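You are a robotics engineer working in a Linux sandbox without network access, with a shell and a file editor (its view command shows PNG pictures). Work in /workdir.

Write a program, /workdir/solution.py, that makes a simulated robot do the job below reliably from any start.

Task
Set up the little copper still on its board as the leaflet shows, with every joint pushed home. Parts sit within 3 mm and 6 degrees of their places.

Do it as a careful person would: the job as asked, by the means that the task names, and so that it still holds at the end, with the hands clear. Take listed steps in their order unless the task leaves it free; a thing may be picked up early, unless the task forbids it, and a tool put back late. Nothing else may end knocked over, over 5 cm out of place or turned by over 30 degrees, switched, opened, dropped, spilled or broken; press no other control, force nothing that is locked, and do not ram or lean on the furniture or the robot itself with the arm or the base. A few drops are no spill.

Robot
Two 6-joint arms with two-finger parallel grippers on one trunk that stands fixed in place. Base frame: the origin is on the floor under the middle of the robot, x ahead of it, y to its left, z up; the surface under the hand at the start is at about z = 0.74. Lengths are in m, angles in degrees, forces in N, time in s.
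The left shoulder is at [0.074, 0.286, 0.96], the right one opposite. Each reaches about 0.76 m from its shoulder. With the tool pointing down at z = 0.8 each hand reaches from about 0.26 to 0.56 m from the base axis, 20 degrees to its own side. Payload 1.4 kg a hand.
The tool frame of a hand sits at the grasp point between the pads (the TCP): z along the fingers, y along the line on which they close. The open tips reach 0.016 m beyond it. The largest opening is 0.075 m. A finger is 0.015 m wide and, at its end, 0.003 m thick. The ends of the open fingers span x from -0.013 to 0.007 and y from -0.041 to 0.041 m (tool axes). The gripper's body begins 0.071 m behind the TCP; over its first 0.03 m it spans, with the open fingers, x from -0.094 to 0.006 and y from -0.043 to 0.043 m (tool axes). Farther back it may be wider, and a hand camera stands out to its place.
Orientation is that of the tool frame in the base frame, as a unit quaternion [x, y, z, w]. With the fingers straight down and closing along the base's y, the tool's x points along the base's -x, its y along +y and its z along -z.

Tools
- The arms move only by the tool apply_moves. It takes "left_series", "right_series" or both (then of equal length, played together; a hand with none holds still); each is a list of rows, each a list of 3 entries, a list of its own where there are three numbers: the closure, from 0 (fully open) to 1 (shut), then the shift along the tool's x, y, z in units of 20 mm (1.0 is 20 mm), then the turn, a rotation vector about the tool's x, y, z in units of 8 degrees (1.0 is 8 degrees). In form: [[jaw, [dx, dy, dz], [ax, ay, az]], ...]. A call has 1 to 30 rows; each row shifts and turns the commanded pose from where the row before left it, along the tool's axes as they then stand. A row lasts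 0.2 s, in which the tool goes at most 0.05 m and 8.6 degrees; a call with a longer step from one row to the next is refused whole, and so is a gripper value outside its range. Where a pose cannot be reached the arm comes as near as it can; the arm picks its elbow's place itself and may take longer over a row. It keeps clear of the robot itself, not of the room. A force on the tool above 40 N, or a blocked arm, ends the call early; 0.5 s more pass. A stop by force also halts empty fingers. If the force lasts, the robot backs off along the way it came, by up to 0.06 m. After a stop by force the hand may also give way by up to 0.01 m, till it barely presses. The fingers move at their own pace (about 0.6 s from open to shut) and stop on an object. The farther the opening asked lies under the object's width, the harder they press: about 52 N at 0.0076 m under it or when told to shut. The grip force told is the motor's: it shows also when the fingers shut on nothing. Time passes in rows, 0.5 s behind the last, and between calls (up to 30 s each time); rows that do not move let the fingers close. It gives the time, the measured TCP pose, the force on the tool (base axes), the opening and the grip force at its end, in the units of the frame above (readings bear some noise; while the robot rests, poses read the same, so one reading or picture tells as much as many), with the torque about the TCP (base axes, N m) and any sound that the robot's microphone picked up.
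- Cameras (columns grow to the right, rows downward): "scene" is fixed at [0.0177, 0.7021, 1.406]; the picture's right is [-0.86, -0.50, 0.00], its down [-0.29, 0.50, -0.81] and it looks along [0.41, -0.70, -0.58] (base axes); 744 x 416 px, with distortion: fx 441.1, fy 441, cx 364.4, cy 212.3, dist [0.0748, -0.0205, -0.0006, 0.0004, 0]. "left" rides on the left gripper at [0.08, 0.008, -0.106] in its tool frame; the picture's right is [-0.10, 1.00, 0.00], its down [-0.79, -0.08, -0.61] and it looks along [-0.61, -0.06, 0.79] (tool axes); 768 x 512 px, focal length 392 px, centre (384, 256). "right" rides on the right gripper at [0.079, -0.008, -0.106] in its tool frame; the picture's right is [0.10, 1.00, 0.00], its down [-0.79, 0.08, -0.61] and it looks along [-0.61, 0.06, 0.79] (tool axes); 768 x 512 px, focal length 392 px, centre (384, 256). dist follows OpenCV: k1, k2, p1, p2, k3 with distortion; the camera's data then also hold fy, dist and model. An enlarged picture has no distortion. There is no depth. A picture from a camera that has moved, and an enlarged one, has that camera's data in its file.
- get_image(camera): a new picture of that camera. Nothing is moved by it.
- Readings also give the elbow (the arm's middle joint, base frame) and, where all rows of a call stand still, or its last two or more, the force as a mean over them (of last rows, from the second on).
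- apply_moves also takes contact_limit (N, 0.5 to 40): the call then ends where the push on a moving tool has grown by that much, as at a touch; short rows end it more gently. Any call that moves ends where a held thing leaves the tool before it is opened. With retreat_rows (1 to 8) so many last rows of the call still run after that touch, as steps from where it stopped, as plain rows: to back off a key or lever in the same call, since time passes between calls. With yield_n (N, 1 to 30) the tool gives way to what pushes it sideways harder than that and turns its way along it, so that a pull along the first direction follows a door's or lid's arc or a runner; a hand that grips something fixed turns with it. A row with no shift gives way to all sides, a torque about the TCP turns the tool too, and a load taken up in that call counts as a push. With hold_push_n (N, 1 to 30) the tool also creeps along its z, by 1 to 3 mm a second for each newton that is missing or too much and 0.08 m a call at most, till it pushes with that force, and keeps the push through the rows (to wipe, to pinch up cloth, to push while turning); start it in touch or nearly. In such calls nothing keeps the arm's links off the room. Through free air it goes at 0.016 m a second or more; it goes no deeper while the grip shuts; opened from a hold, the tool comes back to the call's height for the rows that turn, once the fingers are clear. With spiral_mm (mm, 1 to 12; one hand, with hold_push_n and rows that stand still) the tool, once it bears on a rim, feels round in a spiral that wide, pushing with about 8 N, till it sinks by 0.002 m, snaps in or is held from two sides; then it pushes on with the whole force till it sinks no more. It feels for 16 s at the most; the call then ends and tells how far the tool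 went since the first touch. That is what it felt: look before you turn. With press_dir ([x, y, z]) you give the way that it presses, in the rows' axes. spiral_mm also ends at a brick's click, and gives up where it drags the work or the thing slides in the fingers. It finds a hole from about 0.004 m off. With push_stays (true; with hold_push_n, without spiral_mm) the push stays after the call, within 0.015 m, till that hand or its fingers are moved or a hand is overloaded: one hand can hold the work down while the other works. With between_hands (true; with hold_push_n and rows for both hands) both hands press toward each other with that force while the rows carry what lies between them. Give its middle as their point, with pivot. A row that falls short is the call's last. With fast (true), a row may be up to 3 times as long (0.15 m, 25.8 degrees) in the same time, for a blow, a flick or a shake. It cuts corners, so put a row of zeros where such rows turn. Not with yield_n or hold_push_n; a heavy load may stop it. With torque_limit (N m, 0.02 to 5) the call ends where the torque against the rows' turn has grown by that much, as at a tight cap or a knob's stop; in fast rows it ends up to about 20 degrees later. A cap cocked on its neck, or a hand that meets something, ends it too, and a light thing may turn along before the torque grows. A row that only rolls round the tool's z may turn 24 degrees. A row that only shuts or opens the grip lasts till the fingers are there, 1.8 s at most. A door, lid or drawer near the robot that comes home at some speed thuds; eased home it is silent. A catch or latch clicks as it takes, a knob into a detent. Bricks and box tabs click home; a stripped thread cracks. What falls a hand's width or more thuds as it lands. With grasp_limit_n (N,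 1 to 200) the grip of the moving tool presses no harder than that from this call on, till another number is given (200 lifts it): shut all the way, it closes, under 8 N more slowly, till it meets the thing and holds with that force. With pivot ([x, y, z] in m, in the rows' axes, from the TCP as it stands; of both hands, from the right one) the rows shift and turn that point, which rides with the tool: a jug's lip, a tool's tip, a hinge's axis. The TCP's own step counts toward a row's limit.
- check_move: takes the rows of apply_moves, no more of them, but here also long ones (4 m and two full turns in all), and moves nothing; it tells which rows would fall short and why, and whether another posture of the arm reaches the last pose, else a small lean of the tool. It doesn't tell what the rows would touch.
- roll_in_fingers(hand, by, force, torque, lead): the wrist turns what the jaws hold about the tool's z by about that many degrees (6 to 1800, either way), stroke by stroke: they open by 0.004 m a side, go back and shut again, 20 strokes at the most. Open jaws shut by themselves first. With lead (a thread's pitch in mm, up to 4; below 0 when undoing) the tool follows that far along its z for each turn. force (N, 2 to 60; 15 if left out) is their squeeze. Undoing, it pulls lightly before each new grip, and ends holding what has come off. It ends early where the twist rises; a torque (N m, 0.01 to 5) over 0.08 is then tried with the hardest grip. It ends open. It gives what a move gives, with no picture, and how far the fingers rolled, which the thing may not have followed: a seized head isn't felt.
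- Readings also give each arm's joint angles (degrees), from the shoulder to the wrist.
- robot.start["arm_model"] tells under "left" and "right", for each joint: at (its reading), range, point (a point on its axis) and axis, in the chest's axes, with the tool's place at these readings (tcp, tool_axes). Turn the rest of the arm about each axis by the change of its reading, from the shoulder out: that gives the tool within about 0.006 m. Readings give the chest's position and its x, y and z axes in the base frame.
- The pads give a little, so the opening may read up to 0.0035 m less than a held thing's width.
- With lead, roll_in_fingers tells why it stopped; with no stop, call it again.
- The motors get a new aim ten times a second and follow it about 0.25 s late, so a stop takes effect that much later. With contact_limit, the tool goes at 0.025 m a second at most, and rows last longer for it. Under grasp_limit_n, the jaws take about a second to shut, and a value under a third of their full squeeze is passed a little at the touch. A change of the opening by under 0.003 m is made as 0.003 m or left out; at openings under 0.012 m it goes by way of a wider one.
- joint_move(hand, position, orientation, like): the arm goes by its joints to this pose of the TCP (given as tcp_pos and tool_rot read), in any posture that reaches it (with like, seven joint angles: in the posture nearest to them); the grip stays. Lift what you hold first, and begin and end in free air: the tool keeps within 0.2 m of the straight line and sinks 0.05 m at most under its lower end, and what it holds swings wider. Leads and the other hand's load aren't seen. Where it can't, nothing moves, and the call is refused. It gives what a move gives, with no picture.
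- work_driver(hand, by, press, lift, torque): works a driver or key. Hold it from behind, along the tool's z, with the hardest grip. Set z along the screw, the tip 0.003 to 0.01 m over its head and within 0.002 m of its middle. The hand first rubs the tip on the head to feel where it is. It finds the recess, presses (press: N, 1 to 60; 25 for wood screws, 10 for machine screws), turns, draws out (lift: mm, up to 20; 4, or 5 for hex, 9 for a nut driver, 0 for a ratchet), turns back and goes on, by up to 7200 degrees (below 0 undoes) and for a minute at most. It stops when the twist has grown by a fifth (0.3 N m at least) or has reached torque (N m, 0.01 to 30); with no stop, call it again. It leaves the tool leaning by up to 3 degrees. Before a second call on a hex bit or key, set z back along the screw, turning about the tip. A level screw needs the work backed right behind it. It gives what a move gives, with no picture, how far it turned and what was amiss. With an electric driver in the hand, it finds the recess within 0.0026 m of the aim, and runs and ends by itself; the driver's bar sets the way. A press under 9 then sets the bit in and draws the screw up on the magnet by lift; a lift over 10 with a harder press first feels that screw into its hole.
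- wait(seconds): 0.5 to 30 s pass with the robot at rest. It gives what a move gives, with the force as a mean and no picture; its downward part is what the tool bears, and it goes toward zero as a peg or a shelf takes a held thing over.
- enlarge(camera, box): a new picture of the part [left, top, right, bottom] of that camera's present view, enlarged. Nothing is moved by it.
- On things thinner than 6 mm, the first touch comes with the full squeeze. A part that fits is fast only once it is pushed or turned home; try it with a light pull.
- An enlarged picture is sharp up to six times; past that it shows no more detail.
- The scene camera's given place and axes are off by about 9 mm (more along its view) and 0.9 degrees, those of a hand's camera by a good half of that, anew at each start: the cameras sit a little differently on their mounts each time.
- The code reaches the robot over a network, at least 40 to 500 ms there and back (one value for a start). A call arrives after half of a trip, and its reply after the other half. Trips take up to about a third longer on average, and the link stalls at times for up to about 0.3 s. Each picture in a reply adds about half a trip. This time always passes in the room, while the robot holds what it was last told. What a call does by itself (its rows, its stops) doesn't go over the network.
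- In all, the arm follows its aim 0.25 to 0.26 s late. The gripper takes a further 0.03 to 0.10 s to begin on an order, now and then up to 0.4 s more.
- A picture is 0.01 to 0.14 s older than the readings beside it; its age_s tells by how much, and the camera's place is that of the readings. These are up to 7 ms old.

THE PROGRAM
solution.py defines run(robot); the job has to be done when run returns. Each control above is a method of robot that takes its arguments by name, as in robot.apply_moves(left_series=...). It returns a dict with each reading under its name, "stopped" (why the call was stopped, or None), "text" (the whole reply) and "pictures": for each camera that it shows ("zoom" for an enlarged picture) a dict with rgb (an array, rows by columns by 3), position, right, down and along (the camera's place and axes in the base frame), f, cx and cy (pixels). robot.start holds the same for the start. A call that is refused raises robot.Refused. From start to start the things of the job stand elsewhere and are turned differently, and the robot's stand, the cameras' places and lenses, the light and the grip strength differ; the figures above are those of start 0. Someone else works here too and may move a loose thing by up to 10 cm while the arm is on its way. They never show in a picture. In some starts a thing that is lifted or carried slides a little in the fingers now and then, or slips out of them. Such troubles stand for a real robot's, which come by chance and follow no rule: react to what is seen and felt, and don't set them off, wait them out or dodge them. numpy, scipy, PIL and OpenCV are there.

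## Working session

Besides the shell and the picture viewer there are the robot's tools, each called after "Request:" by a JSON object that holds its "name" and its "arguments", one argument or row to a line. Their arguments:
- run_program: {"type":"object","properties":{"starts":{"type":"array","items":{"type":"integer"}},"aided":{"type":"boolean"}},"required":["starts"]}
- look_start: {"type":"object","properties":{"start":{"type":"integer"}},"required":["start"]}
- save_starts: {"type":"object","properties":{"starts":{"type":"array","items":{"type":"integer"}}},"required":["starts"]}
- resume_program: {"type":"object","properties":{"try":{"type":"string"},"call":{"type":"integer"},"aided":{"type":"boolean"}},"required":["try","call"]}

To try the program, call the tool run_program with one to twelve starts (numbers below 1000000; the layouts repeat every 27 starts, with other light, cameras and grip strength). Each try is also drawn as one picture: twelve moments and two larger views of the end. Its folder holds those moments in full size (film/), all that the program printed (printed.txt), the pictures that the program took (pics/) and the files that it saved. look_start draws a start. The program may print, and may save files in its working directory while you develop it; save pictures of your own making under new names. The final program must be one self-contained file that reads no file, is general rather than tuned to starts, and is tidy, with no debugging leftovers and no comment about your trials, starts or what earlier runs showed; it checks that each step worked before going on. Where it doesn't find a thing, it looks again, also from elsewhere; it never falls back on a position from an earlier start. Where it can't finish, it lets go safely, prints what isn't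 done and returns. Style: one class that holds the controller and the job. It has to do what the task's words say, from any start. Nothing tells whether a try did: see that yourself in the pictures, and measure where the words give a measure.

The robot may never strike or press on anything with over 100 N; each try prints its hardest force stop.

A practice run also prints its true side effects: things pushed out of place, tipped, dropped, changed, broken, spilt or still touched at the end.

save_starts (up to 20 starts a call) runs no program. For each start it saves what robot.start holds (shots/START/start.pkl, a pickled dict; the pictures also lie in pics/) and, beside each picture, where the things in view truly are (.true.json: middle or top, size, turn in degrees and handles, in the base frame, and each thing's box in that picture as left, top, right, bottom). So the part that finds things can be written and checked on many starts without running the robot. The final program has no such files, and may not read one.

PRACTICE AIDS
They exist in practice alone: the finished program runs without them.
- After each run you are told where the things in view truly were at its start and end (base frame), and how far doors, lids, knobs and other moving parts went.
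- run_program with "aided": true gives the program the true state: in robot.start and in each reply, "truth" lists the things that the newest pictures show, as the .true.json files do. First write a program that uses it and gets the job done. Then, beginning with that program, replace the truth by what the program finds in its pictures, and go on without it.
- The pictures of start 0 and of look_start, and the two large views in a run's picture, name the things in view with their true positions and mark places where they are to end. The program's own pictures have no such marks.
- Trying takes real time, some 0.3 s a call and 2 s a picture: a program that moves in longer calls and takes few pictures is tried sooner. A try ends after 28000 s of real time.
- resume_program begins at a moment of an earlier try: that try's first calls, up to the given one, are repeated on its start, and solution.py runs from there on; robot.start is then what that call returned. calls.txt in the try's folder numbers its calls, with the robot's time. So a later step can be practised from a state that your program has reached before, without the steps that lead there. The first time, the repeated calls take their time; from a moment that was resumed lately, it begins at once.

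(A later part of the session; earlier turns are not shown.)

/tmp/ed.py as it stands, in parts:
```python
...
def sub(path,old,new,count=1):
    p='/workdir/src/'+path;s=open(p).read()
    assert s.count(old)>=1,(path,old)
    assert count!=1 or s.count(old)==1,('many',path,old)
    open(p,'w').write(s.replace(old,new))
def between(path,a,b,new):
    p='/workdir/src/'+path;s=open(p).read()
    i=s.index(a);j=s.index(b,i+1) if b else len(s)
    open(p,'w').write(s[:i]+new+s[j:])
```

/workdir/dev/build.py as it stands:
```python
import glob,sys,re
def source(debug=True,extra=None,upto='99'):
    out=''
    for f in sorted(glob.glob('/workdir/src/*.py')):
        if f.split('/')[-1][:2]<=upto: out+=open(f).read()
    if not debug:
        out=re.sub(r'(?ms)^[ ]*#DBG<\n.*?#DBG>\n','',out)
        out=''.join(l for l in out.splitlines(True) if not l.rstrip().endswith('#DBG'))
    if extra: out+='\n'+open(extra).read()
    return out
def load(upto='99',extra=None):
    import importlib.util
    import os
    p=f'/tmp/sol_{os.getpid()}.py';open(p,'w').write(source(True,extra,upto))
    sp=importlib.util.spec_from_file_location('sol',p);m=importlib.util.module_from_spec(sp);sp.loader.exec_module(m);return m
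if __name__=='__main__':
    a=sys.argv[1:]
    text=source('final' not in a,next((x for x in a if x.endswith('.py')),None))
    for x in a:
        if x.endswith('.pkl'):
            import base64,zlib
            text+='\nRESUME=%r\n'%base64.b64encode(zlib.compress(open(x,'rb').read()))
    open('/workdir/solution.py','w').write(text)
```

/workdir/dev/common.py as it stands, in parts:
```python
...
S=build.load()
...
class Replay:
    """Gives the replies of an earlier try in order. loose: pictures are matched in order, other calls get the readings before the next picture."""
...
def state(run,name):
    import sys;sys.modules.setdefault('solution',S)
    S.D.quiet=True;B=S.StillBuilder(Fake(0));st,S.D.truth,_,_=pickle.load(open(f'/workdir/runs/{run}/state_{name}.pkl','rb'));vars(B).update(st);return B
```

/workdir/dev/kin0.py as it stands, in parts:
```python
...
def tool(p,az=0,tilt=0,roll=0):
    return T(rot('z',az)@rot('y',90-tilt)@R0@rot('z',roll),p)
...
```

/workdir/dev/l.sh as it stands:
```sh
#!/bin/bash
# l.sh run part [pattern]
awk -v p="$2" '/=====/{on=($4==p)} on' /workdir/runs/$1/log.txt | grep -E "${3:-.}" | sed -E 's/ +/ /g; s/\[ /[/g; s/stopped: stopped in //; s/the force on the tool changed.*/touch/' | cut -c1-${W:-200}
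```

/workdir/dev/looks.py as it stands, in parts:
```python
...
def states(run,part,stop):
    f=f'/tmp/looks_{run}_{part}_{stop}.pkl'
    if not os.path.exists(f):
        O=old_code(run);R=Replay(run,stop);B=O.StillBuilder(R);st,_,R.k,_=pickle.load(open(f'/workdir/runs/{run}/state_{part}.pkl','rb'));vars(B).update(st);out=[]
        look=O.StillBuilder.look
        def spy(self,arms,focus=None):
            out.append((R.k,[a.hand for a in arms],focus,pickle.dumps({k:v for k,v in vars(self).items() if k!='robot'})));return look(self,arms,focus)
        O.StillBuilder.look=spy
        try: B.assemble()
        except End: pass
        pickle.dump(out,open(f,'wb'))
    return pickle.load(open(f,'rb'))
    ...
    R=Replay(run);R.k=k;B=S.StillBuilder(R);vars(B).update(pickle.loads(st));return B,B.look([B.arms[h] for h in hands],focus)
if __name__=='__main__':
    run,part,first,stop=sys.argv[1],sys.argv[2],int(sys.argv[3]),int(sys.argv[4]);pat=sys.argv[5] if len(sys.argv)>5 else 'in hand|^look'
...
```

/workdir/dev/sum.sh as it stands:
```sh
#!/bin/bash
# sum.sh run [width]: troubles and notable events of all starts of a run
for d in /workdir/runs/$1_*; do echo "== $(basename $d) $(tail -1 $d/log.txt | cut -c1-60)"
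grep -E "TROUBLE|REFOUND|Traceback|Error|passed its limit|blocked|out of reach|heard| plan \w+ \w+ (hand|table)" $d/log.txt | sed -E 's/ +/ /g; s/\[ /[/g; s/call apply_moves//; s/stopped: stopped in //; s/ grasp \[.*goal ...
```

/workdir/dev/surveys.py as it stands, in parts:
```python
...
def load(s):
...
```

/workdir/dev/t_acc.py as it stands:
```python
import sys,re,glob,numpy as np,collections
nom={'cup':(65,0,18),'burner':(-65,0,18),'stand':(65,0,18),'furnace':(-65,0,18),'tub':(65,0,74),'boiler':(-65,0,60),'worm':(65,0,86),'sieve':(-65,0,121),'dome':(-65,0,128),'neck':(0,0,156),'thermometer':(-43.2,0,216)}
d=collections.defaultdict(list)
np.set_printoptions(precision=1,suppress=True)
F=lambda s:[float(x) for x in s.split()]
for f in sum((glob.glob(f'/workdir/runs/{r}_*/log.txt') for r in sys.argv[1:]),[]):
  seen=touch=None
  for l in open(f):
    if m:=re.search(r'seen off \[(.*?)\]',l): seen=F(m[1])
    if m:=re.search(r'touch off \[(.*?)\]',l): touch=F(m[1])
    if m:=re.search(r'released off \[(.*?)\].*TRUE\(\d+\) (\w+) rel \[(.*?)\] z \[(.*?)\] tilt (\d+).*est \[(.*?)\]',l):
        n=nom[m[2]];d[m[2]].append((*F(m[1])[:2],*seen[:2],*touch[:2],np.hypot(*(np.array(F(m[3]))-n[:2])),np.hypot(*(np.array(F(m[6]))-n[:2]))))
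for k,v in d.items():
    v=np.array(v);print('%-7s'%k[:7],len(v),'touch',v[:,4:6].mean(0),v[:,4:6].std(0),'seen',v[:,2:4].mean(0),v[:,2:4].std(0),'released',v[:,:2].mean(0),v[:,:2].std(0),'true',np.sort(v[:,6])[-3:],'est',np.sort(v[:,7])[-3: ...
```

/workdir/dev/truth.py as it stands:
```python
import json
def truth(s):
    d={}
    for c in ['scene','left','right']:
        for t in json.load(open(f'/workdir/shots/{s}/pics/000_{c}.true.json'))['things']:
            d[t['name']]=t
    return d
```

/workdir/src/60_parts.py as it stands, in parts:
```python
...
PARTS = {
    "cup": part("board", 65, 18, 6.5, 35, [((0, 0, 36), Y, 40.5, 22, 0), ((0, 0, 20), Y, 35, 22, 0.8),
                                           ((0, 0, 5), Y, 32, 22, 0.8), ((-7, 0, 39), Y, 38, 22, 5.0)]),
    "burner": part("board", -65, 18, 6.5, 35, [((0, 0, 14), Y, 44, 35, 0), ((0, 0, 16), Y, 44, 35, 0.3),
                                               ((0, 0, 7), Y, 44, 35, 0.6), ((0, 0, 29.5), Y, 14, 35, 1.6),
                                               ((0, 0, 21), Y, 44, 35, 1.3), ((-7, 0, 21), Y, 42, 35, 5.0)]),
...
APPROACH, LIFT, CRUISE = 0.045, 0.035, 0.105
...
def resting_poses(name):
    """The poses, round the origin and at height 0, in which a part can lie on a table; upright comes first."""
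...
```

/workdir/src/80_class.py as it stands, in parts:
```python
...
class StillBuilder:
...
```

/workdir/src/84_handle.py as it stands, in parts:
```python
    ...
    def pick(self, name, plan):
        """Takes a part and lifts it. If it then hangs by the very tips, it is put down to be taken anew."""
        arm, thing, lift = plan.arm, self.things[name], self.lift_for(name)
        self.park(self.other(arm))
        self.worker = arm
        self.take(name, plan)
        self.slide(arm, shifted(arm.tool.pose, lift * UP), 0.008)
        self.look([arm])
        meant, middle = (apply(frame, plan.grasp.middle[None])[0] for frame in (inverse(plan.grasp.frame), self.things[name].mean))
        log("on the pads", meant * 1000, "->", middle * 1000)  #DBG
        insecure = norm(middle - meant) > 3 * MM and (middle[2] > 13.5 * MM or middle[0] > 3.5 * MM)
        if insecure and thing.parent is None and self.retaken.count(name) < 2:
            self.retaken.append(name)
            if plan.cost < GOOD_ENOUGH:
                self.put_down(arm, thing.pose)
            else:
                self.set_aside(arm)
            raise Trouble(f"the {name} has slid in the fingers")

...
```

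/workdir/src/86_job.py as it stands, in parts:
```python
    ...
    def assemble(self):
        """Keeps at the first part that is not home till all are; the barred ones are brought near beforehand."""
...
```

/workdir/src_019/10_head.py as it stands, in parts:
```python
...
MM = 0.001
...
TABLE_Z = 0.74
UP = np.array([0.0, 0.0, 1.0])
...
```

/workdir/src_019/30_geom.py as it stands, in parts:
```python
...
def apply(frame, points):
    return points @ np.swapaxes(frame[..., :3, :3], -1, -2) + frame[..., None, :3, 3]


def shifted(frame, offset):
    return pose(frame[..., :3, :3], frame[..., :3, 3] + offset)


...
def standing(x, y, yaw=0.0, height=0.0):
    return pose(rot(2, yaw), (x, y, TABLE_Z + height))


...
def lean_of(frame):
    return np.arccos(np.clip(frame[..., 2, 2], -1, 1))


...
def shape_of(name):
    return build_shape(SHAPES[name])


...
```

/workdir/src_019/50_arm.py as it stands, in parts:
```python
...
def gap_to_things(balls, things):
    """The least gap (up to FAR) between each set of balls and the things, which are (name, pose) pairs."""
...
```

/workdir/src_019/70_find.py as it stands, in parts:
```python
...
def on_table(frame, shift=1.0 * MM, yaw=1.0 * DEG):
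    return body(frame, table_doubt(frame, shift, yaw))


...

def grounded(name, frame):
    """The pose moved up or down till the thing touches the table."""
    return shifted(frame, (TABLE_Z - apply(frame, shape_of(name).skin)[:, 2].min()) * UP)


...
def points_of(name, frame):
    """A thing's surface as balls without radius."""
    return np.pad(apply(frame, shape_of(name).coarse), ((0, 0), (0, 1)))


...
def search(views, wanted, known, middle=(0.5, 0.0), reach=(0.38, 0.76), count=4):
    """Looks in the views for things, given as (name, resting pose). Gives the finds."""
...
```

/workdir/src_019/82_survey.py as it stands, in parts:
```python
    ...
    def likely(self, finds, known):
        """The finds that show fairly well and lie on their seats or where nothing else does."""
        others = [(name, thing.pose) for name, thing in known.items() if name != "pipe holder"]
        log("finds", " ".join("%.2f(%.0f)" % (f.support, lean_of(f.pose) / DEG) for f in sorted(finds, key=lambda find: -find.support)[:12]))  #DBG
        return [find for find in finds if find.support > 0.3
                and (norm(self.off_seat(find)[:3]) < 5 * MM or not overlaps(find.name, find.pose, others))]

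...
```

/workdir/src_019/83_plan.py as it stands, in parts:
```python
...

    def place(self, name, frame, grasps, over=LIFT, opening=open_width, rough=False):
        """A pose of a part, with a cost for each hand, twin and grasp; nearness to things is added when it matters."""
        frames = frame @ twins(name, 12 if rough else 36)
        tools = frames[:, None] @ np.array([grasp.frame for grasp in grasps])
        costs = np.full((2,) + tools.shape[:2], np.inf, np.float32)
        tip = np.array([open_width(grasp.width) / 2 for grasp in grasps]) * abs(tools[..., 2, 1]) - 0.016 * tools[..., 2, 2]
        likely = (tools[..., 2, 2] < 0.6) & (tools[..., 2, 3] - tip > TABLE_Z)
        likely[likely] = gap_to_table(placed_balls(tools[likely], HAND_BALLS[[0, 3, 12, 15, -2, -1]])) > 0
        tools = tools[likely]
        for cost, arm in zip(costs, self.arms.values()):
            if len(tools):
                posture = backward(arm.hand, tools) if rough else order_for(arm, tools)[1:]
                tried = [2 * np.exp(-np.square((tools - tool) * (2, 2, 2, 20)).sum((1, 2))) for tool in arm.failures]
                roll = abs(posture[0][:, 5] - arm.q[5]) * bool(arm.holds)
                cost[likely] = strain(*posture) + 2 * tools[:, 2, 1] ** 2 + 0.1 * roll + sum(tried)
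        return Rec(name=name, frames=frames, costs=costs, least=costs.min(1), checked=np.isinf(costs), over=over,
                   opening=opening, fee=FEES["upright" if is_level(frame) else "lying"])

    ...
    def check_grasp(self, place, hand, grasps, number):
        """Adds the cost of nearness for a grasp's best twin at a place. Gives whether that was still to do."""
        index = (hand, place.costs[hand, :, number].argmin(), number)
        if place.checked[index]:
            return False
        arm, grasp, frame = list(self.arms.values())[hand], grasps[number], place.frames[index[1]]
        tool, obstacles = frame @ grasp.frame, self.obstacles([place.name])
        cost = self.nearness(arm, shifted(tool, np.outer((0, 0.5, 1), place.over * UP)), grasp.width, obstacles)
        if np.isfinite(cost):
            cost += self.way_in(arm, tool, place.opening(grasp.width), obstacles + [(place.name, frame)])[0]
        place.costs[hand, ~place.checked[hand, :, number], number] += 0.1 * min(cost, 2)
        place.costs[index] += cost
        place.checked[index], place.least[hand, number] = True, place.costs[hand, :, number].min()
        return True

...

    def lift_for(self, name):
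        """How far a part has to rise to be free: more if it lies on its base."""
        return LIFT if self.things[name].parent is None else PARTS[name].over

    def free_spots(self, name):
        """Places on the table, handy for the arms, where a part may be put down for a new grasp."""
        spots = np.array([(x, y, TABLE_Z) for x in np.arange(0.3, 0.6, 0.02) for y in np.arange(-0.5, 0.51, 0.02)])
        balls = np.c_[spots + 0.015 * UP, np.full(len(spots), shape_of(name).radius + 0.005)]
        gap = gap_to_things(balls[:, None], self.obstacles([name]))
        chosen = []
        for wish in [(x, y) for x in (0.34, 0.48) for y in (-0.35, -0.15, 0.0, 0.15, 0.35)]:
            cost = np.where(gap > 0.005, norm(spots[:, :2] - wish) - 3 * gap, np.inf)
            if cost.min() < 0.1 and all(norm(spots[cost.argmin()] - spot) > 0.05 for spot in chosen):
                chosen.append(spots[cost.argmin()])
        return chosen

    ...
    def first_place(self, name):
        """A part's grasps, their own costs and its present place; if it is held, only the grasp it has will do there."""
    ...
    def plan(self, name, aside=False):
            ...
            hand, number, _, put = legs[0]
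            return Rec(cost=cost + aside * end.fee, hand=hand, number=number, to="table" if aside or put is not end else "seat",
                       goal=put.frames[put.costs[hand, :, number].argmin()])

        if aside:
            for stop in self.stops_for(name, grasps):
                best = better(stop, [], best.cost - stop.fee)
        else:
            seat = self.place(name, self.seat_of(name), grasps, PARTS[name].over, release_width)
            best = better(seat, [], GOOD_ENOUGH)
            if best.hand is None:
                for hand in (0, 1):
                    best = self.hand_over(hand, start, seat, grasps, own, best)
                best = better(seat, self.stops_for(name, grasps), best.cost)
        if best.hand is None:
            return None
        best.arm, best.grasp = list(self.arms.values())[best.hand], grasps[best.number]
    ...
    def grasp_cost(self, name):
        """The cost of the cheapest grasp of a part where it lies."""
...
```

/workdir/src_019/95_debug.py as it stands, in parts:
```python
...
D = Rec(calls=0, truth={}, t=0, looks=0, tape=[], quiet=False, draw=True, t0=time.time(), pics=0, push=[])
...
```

```bash
cd /workdir/dev; python3 t_acc.py 021 | cut -c1-140; W=250 ./l.sh 021_start32 thermometer "plan|TROUBLE|REFOUND|examined" | head -8; grep -E "later" ../runs/021_start32/log.txt; ./sum.sh 021 150 10 | grep -v "plan neck"
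```

```text
cup     10 touch [-0.4  0. ] [0.5 0.5] seen [0.3 0.2] [0.5 0.5] released [ 0.1 -0.1] [0.5 0.4] true [1.2 1.3 1.5] est [0.7 0.8 0.8]
burner  10 touch [-0.1  0.1] [0.7 0.8] seen [ 0.1 -0.2] [0.5 0.4] released [ 0.  -0.1] [0.3 0.4] true [0.4 0.6 0.8] est [0.7 0.7 0.8]
stand   10 touch [-0.2 -0.1] [0.4 0.5] seen [0.2 0.1] [0.2 0.2] released [0.2 0.1] [0.3 0.3] true [1.3 1.5 1.5] est [0.5 0.7 0.8]
furnace 10 touch [-0.4 -0.1] [0.8 0.8] seen [-0.2  0. ] [0.5 0.5] released [-0.2 -0. ] [0.4 0.5] true [0.8 1.3 1.3] est [0.8 0.8 0.9]
tub     10 touch [-0.2 -0. ] [0.7 0.6] seen [-0.2 -0. ] [0.4 0.4] released [-0.2  0. ] [0.4 0.5] true [1.4 1.4 1.5] est [0.7 0.8 1. ]
boiler  10 touch [ 0.  -0.3] [0.6 0.7] seen [-0.   0.2] [0.6 0.7] released [0.2 0. ] [0.6 0.6] true [1.2 1.5 1.7] est [0.8 0.9 0.9]
worm    10 touch [-0.1 -0.2] [0.7 0.7] seen [ 0.1 -0.1] [0.5 0.4] released [0.2 0. ] [0.6 0.5] true [1.4 1.4 1.5] est [0.8 1.1 1.1]
sieve   10 touch [-0.1 -0.3] [0.8 0.6] seen [ 0.  -0.1] [0.5 0.5] released [-0. -0.] [0.5 0.5] true [0.8 0.8 1.4] est [0.8 0.9 1. ]
dome    10 touch [ 0.  -0.2] [0.6 0.7] seen [-0.1 -0.1] [0.4 0.4] released [-0.1  0. ] [0.4 0.4] true [0.8 0.9 1.4] est [0.6 0.8 0.9]
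neck    10 touch [ 0.3 -0. ] [0.9 0.9] seen [ 0.  -0.2] [0.4 0.4] released [0.2 0. ] [0.5 0.3] true [1.  1.4 1.4] est [0.6 1.1 1.3]
thermom 9 touch [-0.  -0.2] [0.8 1. ] seen [-0.2  0.1] [0.4 0.3] released [-0.1 -0.1] [0.4 0.2] true [1.3 1.3 1.3] est [0.7 0.7 0.8]
[732 1351s] plan thermometer right seat cost 1.52 grasp [0. 0. 18.5] w 30 pad [-3. 0. 6.] tilt 35 q [37. 45. 113. 55. 91. -2.] -> [56. 35. 70. 67. 124. -101.] goal [0.42 0. 0.96] lean 1
[736 1373s] TROUBLE advance the thermometer is not where it was
[759 1417s] examined thermometer 0.74/2425 picture 97 [156.25 -249.99 740.49] lean 1 [0.16 -0.25 0.75] 180
[759 1417s] REFOUND thermometer [156.13 -250.06 728.55] lean 1 TRUE(759) thermometer rel [135.08 -318.83] z [0. 24.] tilt 180 yaw -138.0 est [134.61 -320.75] lean 0.7
[759 1417s] TROUBLE advance no grasp takes the thermometer to its place
[780 1488s] examined thermometer 0.74/2484 picture 104 [156.34 -249.93 741.1 ] lean 0 [0.16 -0.25 0.75] 180
[780 1488s] REFOUND thermometer [156.27 -249.98 729.16] lean 0 TRUE(780) thermometer rel [135.08 -318.83] z [0. 24.] tilt 180 yaw -138.0 est [135.97 -319.88] lean 0.4
[780 1488s] TROUBLE advance no grasp takes the thermometer to its place
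[50 113s] later {'cup': 0.1, 'burner': 0.7, 'stand': 0.3, 'furnace': 0.2, 'tub': 0.3, 'boiler': 0.7, 'worm': 0.6, 'sieve': 0.2, 'dome': 0.7, 'thermometer': 0.4}
== 021_start27 [729 1002s] end; real 1018 s, cpu 164 s
== 021_start28 [835 1178s] end; real 1141 s, cpu 183 s
[605 845s] TROUBLE advance the dome has slid in the fingers
[633 882s] TROUBLE advance the dome has slid in the fingers
== 021_start30 [829 1222s] end; real 1256 s, cpu 236 s
[639 907s] TROUBLE advance the neck slipped out of the right hand
[661 940s] REFOUND neck [577.47 -246.4 745.03] lean 89 TRUE(661) neck rel [141.06 108.71] z [-1. 14.] tilt 90 yaw -119.0 est [140.26 110.27] lean 89.0
== 021_start31 [911 1430s] end; real 1396 s, cpu 292 s
[137 244s] TROUBLE advance the burner slipped out of the right hand
[161 277s] REFOUND burner [538.3 -97.19 739.98] lean 0 TRUE(161) burner rel [-4.18 -128.12] z [0. 35.] tilt 0 yaw 80.0 est [-4.5 -129.85] lean 0.0
[295 467s] TROUBLE advance the furnace slipped out of the left hand
[318 501s] REFOUND furnace [481.97 125.12 739.96] lean 0 TRUE(318) furnace rel [220.3 -86.53] z [0. 52.] tilt 0 yaw -75.0 est [221.46 -85.76] lean 0.0
[646 963s] TROUBLE advance the dome slipped out of the right hand
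[690 1090s] TROUBLE advance the right arm met something on its way
[713 1130s] REFOUND dome [284.12 -103.07 781.97] lean 123 TRUE(713) dome rel [-13.79 140.74] z [-27. 79.] tilt 123 yaw 178.0 est [-13.79 141.79] lean 
== 021_start32 [917 1971s] end; real 1701 s, cpu 505 s
[125 289s] TROUBLE advance the burner slipped out of the left hand
[147 327s] REFOUND burner [216.48 -14.99 739.98] lean 0 TRUE(147) burner rel [-76.38 -200.05] z [0. 35.] tilt 0 yaw -89.0 est [-76.03 -201.72] lean 0.
[213 443s]  {} stopped: | left hand : row 7 (row 7: joint 4 at its end (1 is at the shoulder); short by 0.007 m and 0.0 degrees)
[736 1373s] TROUBLE advance the thermometer is not where it was
[759 1417s] REFOUND thermometer [156.13 -250.06 728.55] lean 1 TRUE(759) thermometer rel [135.08 -318.83] z [0. 24.] tilt 180 yaw -138.0 est [134.61 -
[759 1417s] TROUBLE advance no grasp takes the thermometer to its place
[780 1488s] REFOUND thermometer [156.27 -249.98 729.16] lean 0 TRUE(780) thermometer rel [135.08 -318.83] z [0. 24.] tilt 180 yaw -138.0 est [135.97 -
[780 1488s] TROUBLE advance no grasp takes the thermometer to its place
[802 1567s] REFOUND thermometer [155.97 -249.96 728.56] lean 1 TRUE(802) thermometer rel [135.08 -318.83] z [0. 24.] tilt 180 yaw -138.0 est [136.29 -
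[802 1567s] TROUBLE advance no grasp takes the thermometer to its place
== 021_start33 [915 1284s] end; real 1240 s, cpu 218 s
[201 313s] TROUBLE advance the stand is not where it was
[226 357s] REFOUND stand [615.14 136.23 739.79] lean 0 TRUE(226) stand rel [-212.97 58.21] z [0. 64.] tilt 0 yaw -45.0 est [-213.84 58.63] lean 0.0
[251 395s] REFOUND thermometer [742.36 -62. 739.96] lean 0 TRUE(251) thermometer rel [-308.92 273.66] z [0. 24.] tilt 0 yaw -163.0 est [-309.23 274. ]
[785 1105s] TROUBLE advance the right hand did not get to its place
[806 1132s] TROUBLE advance the fingers did not close on the thermometer as they should
[815 1145s] TROUBLE advance the thermometer is not where it was
[839 1180s] REFOUND thermometer [748.58 -29.23 742.18] lean 45 TRUE(839) thermometer rel [-317.21 250.59] z [-11. 31.] tilt 45 yaw 68.0 est [-317.51 2
== 021_start34 [724 1129s] end; real 1103 s, cpu 178 s
== 021_start36 [809 1174s] end; real 1148 s, cpu 182 s
== 021_start37 [747 1267s] end; real 1211 s, cpu 201 s
== 021_start40 [743 1077s] end; real 1103 s, cpu 183 s
```

View /workdir/runs/021_start32/film.png

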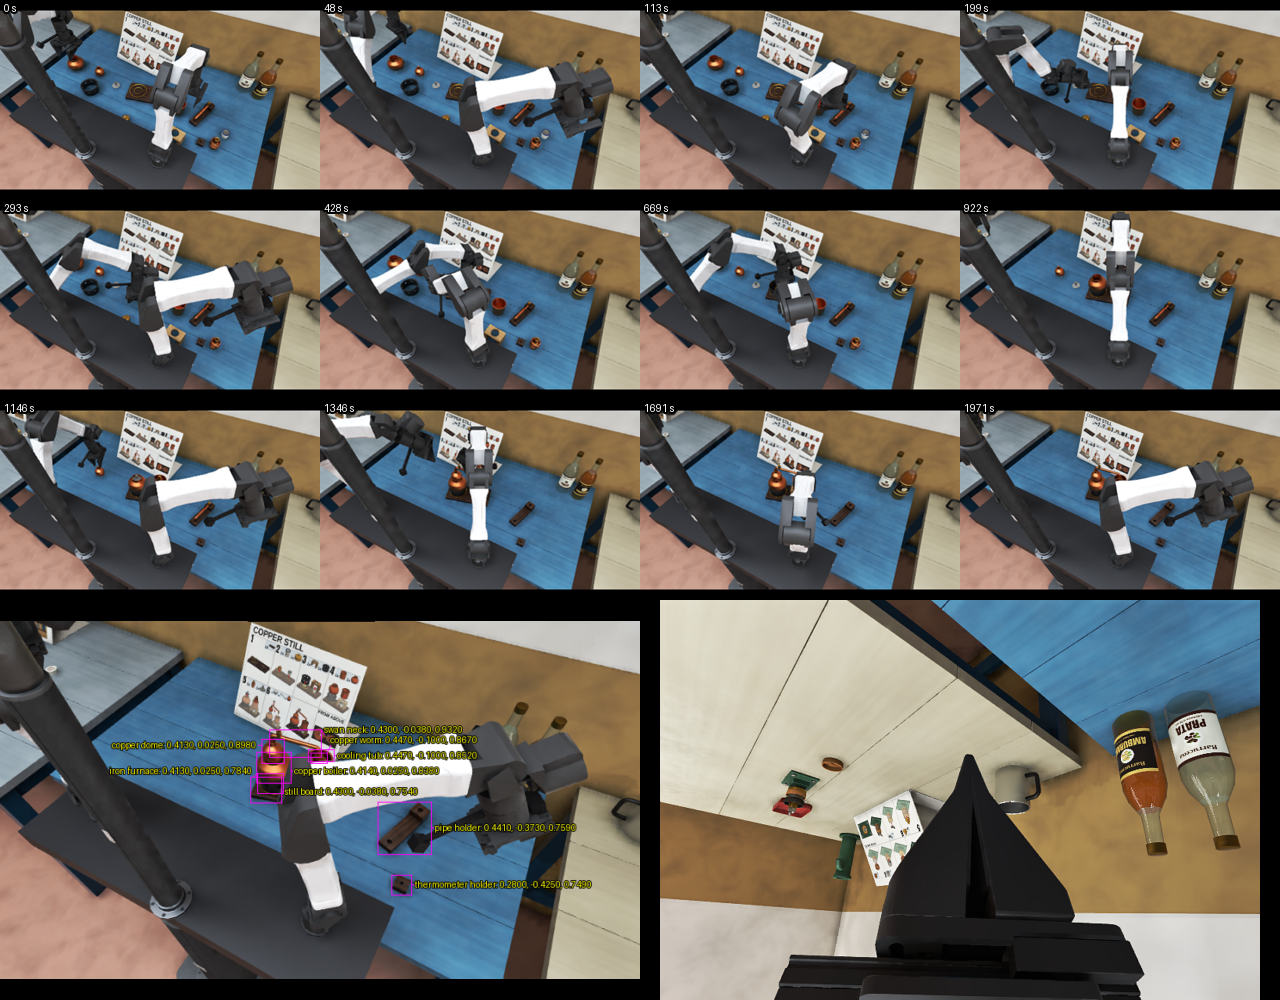

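```bash
cd /workdir/dev; python3 - <<'E'
from common import *
T=pickle.load(open('../runs/021_start32/tape.pkl','rb'))[0]
last=None
for i,(c,a,r) in enumerate(T):
    for t in r.get('truth') or []:
        if t['name']=='thermometer':
            v=(t['centre'],t['tilt'],t['yaw'])
            if v!=last: print(i+1,r.get('t'),v)
            last=v; seen=i+1
    if i+1 in (732,733,734,735,736): print('  ',i+1,c,r.get('right_tcp_pos'),r.get('right_joint angles'),seen,[l for l in r['text'].splitlines() if 'heard' in l or 'sound' in l])
E
W=250 ./l.sh 021_start32 thermometer "." | head -12; ls ../runs/021_start32/look09*
```

```text
1 3.4 ([0.205, -0.197, 0.752], 0, 62.0)
   732 enlarge None None 732 []
   733 apply_moves [0.4297, -0.0442, 0.9842] [27.3, 37.0, 0.0, 55.8, 79.5, 56.1, -73.6] 733 []
   734 apply_moves [0.4297, -0.0436, 0.9844] [27.4, 36.9, 0.0, 55.8, 79.4, 56.1, -73.5] 734 []
735 1372.9 ([0.156, -0.252, 0.757], 167, -138.0)
   735 apply_moves [0.2018, -0.1925, 0.8078] [37.5, 37.7, 0.0, 114.2, 62.5, 90.2, -0.9] 735 []
736 None ([0.157, -0.251, 0.752], 180, -138.0)
   736 get_image None None 736 []
[732 1351s] ===== thermometer (resume at call 732)
[732 1351s] plan thermometer right seat cost 1.52 grasp [0. 0. 18.5] w 30 pad [-3. 0. 6.] tilt 35 q [37. 45. 113. 55. 91. -2.] -> [56. 35. 70. 67. 124. -101.] goal [0.42 0. 0.96] lean 1
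[735 1373s] sag None [-2.05 -0.35 1.11 0.28 0.33 0.07]
[736 1373s] look 90 ['right'] ther:213/0.01
[736 1373s] right surprise [0.01 0.01 -0. ] [0. -0. 0.] F [-0.4 -0.2 0.8] w 45.7
[736 1373s] TROUBLE advance the thermometer is not where it was
[740 1386s] sag None [0.12 -0.75 -0.1 0.22 0.29 -0.04]
[741 1386s] look 91 ['right'] boar:886/0.85 stan:306/0.79 pipe:384/0.84 tub:321/0.74 boil:185/0.80 dome:361/0.64 furn:353/0.57 worm:20/0.05 bloc:230/0.96 cup:110/0.61 neck:95/0.77
[741 1386s] right surprise [-0.31 0.4 0.03] [0.07 -0.24 0.22] F [1.4 1.1 1.2] w 0.0
[743 1392s] sag None [0.04 -0.49 1.4 -0.46 -0.34 -0.5 ]
[744 1392s] look 92 ['right'] boar:324/0.86 pipe:533/0.93 furn:60/0.68
[744 1392s] right surprise [-0.43 0.23 0.45] [-0.1 0.05 0.01] F [1.5 0.7 1.1] w 0.0
../runs/021_start32/look090.jpg
../runs/021_start32/look091.jpg
../runs/021_start32/look092.jpg
../runs/021_start32/look093.jpg
../runs/021_start32/look094.jpg
../runs/021_start32/look095.jpg
../runs/021_start32/look096.jpg
../runs/021_start32/look097.jpg
../runs/021_start32/look098.jpg
../runs/021_start32/look099.jpg
```

```bash
cd /workdir/dev; W=250 ./l.sh 021_start32 thermometer "finds" | head -4; cat > t_re.py <<'E'
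"""t_re.py run part stopCall: goes on from a saved state with the present code on the recorded replies."""
from common import *
import re
def go(run,part,stop,pat='finds|REFOUND|examined|plan|TROUBLE'):
    R=Replay(run,stop);B=S.StillBuilder(R);S.D.quiet=True;S.D.draw=False
    st,S.D.truth,R.k,_=pickle.load(open(f'/workdir/runs/{run}/state_{part}.pkl','rb'));vars(B).update(st);S.D.calls=R.k
    def log(*a):
        l=re.sub(r' +',' ',' '.join(str(x) for x in a)).replace('[ ','[')
        if re.search(pat,l): print(R.k,l[:240])
    S.log=log
    try: B.assemble()
    except End: pass
    return B
if __name__=='__main__': go(sys.argv[1],sys.argv[2],int(sys.argv[3]),*sys.argv[4:])
E
python3 - <<'E'
from common import *
for n in S.PARTS: print(n,[round(S.lean_of(r)/S.DEG) for r in S.resting_poses(n)])
E
```

```text
[747 1397s] finds 0.64(175) 0.64(180) 0.63(20) 0.62(81) 0.61(34) 0.56(35) 0.49(152) 0.49(152) 0.48(50) 0.44(128) 0.39(3) 0.37(0)
[759 1417s] finds 0.74(1) 0.71(180) 0.70(179) 0.70(179) 0.70(179) 0.70(179) 0.70(179) 0.70(179) 0.70(1) 0.40(27) 0.38(26) 0.35(37)
[768 1467s] finds 0.73(1) 0.47(147) 0.42(34) 0.42(32) 0.42(32) 0.35(135) 0.35(21) 0.32(135) 0.32(135) 0.31(135) 0.31(135) 0.29(52)
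[780 1488s] finds 0.74(0) 0.74(0) 0.74(0) 0.73(0) 0.72(180) 0.72(180) 0.71(180) 0.39(58) 0.39(57) 0.38(58) 0.37(24) 0.35(31)
cup [0, 84, 180]
burner [0, 90, 140, 180]
stand [0, 180, 90, 90]
furnace [0, 85, 180]
tub [0, 88, 180]
boiler [0, 74, 125, 180]
worm [0, 90, 180]
sieve [0, 121, 180]
dome [0, 122, 180]
neck [90, 90]
thermometer [0, 47, 90, 180]
```

View /workdir/runs/021_start32/look097.jpg

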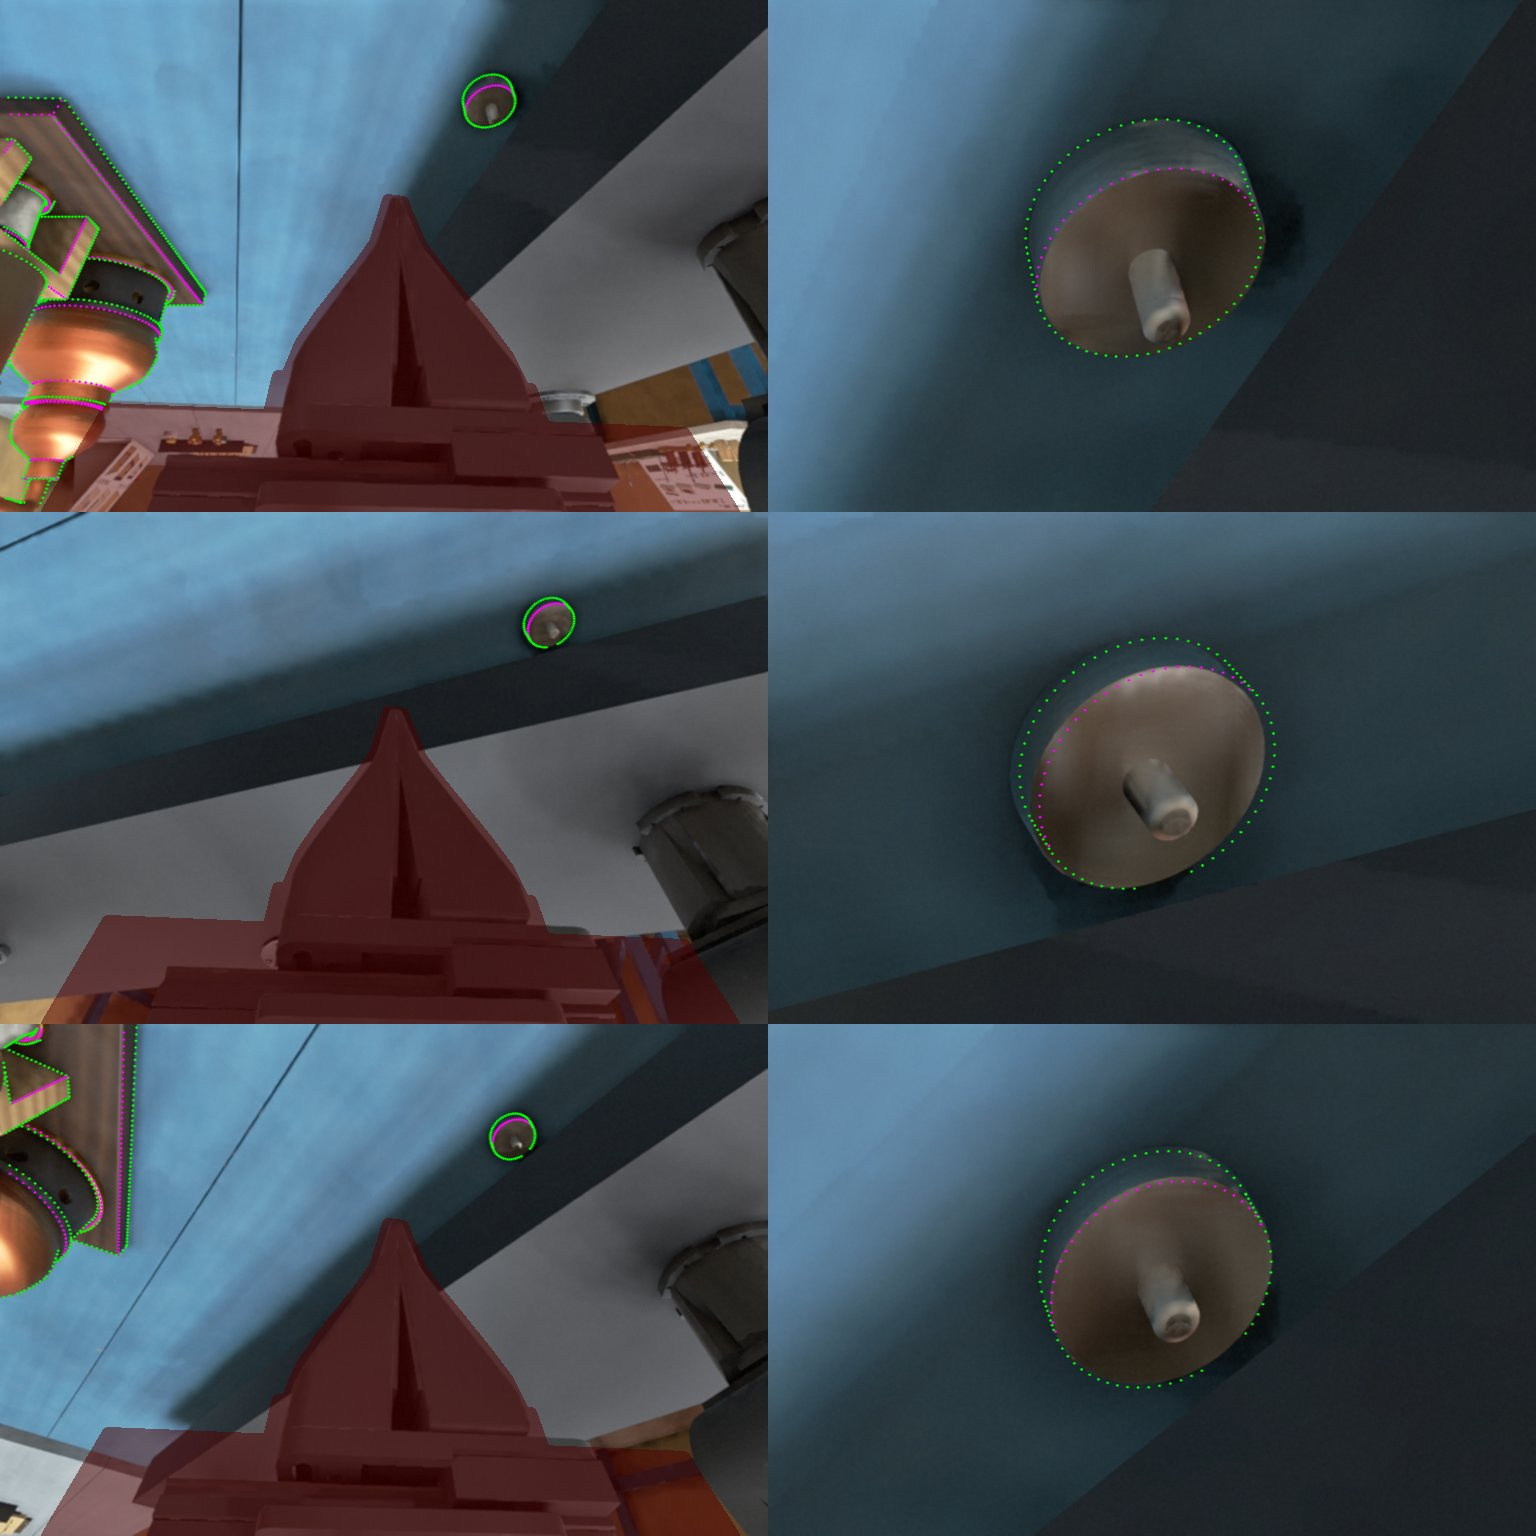

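```bash
cd /workdir/dev; python3 - <<'E'
from ed import *
sub('70_find.py','''def grounded(name, frame):
    """The pose moved up or down till the thing touches the table."""
    return shifted(frame, (TABLE_Z - apply(frame, shape_of(name).skin)[:, 2].min()) * UP)
''','''def height_of(name, frame):
    """How high over the table a thing's lowest point is."""
    return apply(frame, shape_of(name).skin)[:, 2].min() - TABLE_Z


def grounded(name, frame):
    return shifted(frame, -height_of(name, frame) * UP)
''')
sub('82_survey.py','''        return [find for find in finds if find.support > 0.3
''','''        return [find for find in finds if find.support > 0.3 and height_of(find.name, find.pose) > -6 * MM
''')
E
time python3 t_re.py 021_start32 thermometer 761
```

```text
732 plan thermometer right seat cost 1.52 grasp [0. 0. 18.5] w 30 pad [-3. 0. 6.] tilt 35 q [37. 45. 113. 55. 91. -2.] -> [56. 35. 70. 67. 124. -101.] goal [0.42 0. 0.96] lean 1
736 TROUBLE advance the thermometer is not where it was
747 finds 0.64(175) 0.64(180) 0.63(20) 0.62(81) 0.61(34) 0.56(35) 0.49(152) 0.49(152) 0.48(50) 0.44(128) 0.39(3) 0.37(0)
759 examined thermometer 0.74/2425 picture 8 [156.25 -249.99 740.49] lean 1 [0.157, -0.251, 0.752] 180
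759 finds 0.74(1) 0.71(180) 0.70(179) 0.70(179) 0.70(179) 0.70(179) 0.70(179) 0.70(179) 0.70(1) 0.40(27) 0.38(26) 0.35(37)
759 REFOUND thermometer [155.96 -249.61 763.85] lean 180 TRUE(759) thermometer rel [135.08 -318.83] z [0. 24.] tilt 180 yaw -138.0 est [134.17 -320.92] lean 180.0
759 TROUBLE advance no grasp takes the thermometer to its place
real	0m42.453s
user	0m45.310s
sys	0m0.468s
```

```bash
cd /workdir/dev; cat > t_under.py <<'E'
from common import *
B=state('021_start32','thermometer');S.log=lambda *a:None
n='thermometer'
def test(x,y,k,lift=None):
    B.things[n]=S.on_table(S.standing(x,y)@S.resting_poses(n)[k])
    if lift is not None: B.lift_for=lambda name:lift
    t=time.time();c=B.grasp_cost(n)
    grasps,own,start=B.first_place(n)
    print((x,y),k,lift,'grasp cost %.1f'%c,'reach only',(own+start.least).min(1).round(1),'%.0fs'%(time.time()-t),flush=True)
for x in (0.156,0.17,0.185,0.2):
    for lift in (0.035,0.005): test(x,-0.25,3,lift)
E
python3 t_under.py
```

```text
(0.156, -0.25) 3 0.035 grasp cost inf reach only [1.6 1.3] 5s
(0.156, -0.25) 3 0.005 grasp cost 4.2 reach only [1.6 1.3] 2s
(0.17, -0.25) 3 0.035 grasp cost 4.0 reach only [1.6 1.3] 2s
(0.17, -0.25) 3 0.005 grasp cost 3.4 reach only [1.6 1.3] 2s
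(0.185, -0.25) 3 0.035 grasp cost 3.1 reach only [1.6 1.3] 2s
(0.185, -0.25) 3 0.005 grasp cost 3.1 reach only [1.6 1.3] 2s
(0.2, -0.25) 3 0.035 grasp cost 3.1 reach only [1.6 1.3] 2s
(0.2, -0.25) 3 0.005 grasp cost 3.1 reach only [1.6 1.3] 2s
```

```bash
cd /workdir/dev; python3 - <<'E'
from ed import *
sub('83_plan.py','def place(self, name, frame, grasps, over=LIFT, opening','def place(self, name, frame, grasps, lift=LIFT * UP, opening')
sub('83_plan.py','checked=np.isinf(costs), over=over,','checked=np.isinf(costs), lift=lift,')
sub('83_plan.py','np.outer((0, 0.5, 1), place.over * UP)','np.outer((0, 0.5, 1), place.lift)')
between('83_plan.py','    def lift_for(self, name):','    def free_spots','''    def lift_for(self, name):
        """The step by which a part gets free: up out of its base, up from the table, or out from under the platform."""
        thing = self.things[name]
        if thing.parent is not None:
            return PARTS[name].over * UP
        covered = gap_to_things(points_of(name, shifted(thing.pose, 1.5 * LIFT * UP)), self.bulk[:1]) < MM
        return LIFT * (0.4 * UP + X if covered else UP)

''')
sub('83_plan.py','grasps, PARTS[name].over, release_width)','grasps, PARTS[name].over * UP, release_width)')
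sub('84_handle.py','shifted(arm.tool.pose, lift * UP), 0.008)','shifted(arm.tool.pose, lift), 0.008)')
E
time python3 t_re.py 021_start32 thermometer 759 | tail -2; grep -n "lift_for\|\.over" dry.py
```

```text
759 REFOUND thermometer [155.96 -249.61 763.85] lean 180 TRUE(759) thermometer rel [135.08 -318.83] z [0. 24.] tilt 180 yaw -138.0 est [134.17 -320.92] lean 180.0
759 plan thermometer right table cost 9.60 grasp [0. 0. 5.] w 6 pad [-3. 0. 12.] tilt 40 q [19. 41. 127. 50. 85. 4.] -> [-1. 31. 141. -44. 89. -1.] goal [0.47 -0.3 0.75] lean 90
real	0m22.483s
user	0m25.227s
sys	0m0.483s
```

```bash
cd /workdir/dev; W=220 ./l.sh 021_start31 dome "plan|TROUBLE|REFOUND|examined|call|way|finds" | head -24; echo;  W=220 ./l.sh 021_start33 thermometer "plan|TROUBLE|REFOUND|examined|call|gripped|pads" | head -40
```

```text
[632 931s] ===== dome (resume at call 632)
[632 931s] plan dome right seat cost 1.46 grasp [0. 0. 24.] w 60 pad [-3. 0. 6.] tilt 35 q [62. 64. 59. 21. 88. -2.] -> [21. 4. 123. 16. 91. 2.] goal [0.41 -0.17 0.87] lean 0
[646 963s] call apply_moves {} row 7 (right hand): the held thing left the tool; the commanded pose is now the measured one | 
[646 963s] TROUBLE advance the dome slipped out of the right hand
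[658 988s] finds 0.47(23) 0.38(21) 0.33(2) 0.27(52) 0.26(52) 0.24(41) 0.23(52) 0.22(19) 0.22(17) 0.22(39) 0.22(114) 0.21(118)
[674 1032s] examined dome 0.20/5169 picture 88 [731.72 73.92 772.58] lean 38 [0.59 -0.03 0.91] 14
[674 1032s] finds 0.20(38) 0.19(38) 0.19(37) 0.16(26) 0.16(26) 0.15(26) 0.13(46) 0.13(18) 0.12(57) 0.12(57) 0.11(16) 0.11(59)
[678 1048s] finds 0.33(0) 0.22(114) 0.19(104) 0.18(104) 0.18(107) 0.18(104) 0.18(98) 0.16(98) 0.15(0) 0.15(102) 0.14(180) 0.14(102)
[690 1090s] call apply_moves {} row 9 (right hand): the held thing left the tool; the commanded pose is now the measured one | 
[690 1090s] TROUBLE advance the right arm met something on its way
[700 1107s] finds 0.67(123) 0.54(46) 0.52(38) 0.52(35) 0.51(27) 0.49(43) 0.46(19) 0.44(33) 0.44(34) 0.43(123) 0.42(0) 0.40(123)
[713 1130s] examined dome 0.78/6481 picture 98 [268.01 -122.99 765.42] lean 123 [0.28 -0.12 0.77] 123
[713 1130s] finds 0.78(123) 0.77(123) 0.30(104) 0.28(99) 0.28(100) 0.25(30) 0.23(29) 0.22(119) 0.21(120) 0.21(121) 0.20(22) 0.19(46)
[713 1130s] REFOUND dome [284.12 -103.07 781.97] lean 123 TRUE(713) dome rel [-13.79 140.74] z [-27. 79.] tilt 123 yaw 178.0 est [-13.79 141.79] lean 122.8
[713 1130s] plan dome right seat cost 5.76 grasp [0. 0. 24.] w 60 pad [-3. 0. 12.] tilt 56 q [16. 20. 164. -44. 45. -22.] -> [-7. 50. 90. 75. 25. 51.] goal [0.41 -0.17 0.87] lean 0
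[727 1158s] plan dome right seat cost 4.53 grasp [0. 0. 24.] w 60 pad [-2.71 -0.09 12.29] tilt 56 q [15. 6. 163. -29. 45. -21.] -> [-7. 50. 89. 74. 25. 52.] goal [0.41 -0.17 0.87] lean 0
[727 1158s] way dome low_way 111 heights [34 25 27 39 40 36 37 130 136]

[774 1080s] ===== thermometer (resume at call 774)
[774 1080s] plan thermometer right seat cost 9.67 grasp [-6. 0. 22.] w 28 pad [-3. 0. 15.] tilt 55 q [19. 85. 25. 13. 92. 1.] -> [51. 32. 77. 15. 92. 1.] goal [0.44 0.17 0.96] lean 0
[785 1105s] TROUBLE advance the right hand did not get to its place
[786 1108s] plan thermometer right seat cost 11.57 grasp [-6. 0. 22.] w 28 pad [-3. 0. 15.] tilt 55 q [19. 84. 29. 11. 92. 1.] -> [51. 31. 78. 14. 93. 1.] goal [0.44 0.17 0.96] lean 0
[805 1131s] gripped thermometer width 0.0 of 27.5 [-1.82 0.41 -3.34 -1.57 2.32 5.26]
[806 1132s] TROUBLE advance the fingers did not close on the thermometer as they should
[807 1134s] plan thermometer right seat cost 10.22 grasp [0. 0. 21.] w 30 pad [-3. 0. 15.] tilt 55 q [19. 92. 13. 18. 92. 1.] -> [51. 33. 76. 15. 93. 1.] goal [0.44 0.17 0.96] lean 0
[815 1145s] TROUBLE advance the thermometer is not where it was
[839 1180s] examined thermometer 0.78/2552 picture 103 [747.7 -37.65 750.6 ] lean 45 [0.75 -0.04 0.75] 45
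[839 1180s] REFOUND thermometer [748.58 -29.23 742.18] lean 45 TRUE(839) thermometer rel [-317.21 250.59] z [-11. 31.] tilt 45 yaw 68.0 est [-317.51 251.63] lean 45.2
[839 1180s] plan thermometer right seat cost 18.18 grasp [-6. 0. 22.] w 28 pad [-3. 0. 15.] tilt 56 q [22. 88. 24. 13. 111. 67.] -> [52. 26. 93. -6. 93. 1.] goal [0.44 0.17 0.96] lean 0
[855 1206s] gripped thermometer width 28.1 of 27.5 [-1.1 0.53 -2.02 1.39 8.33 -0.3 ]
[857 1208s] on the pads [-3. 0. 15.] -> [-4.15 0.15 14.52]
[857 1208s] plan thermometer right seat cost 8.07 grasp [-6. 0. 22.] w 28 pad [-4.15 0.15 14.52] tilt 60 q [21. 75. 49. -5. 105. 59.] -> [52. 27. 92. -5. 94. 0.] goal [0.44 0.17 0.96] lean 0
```

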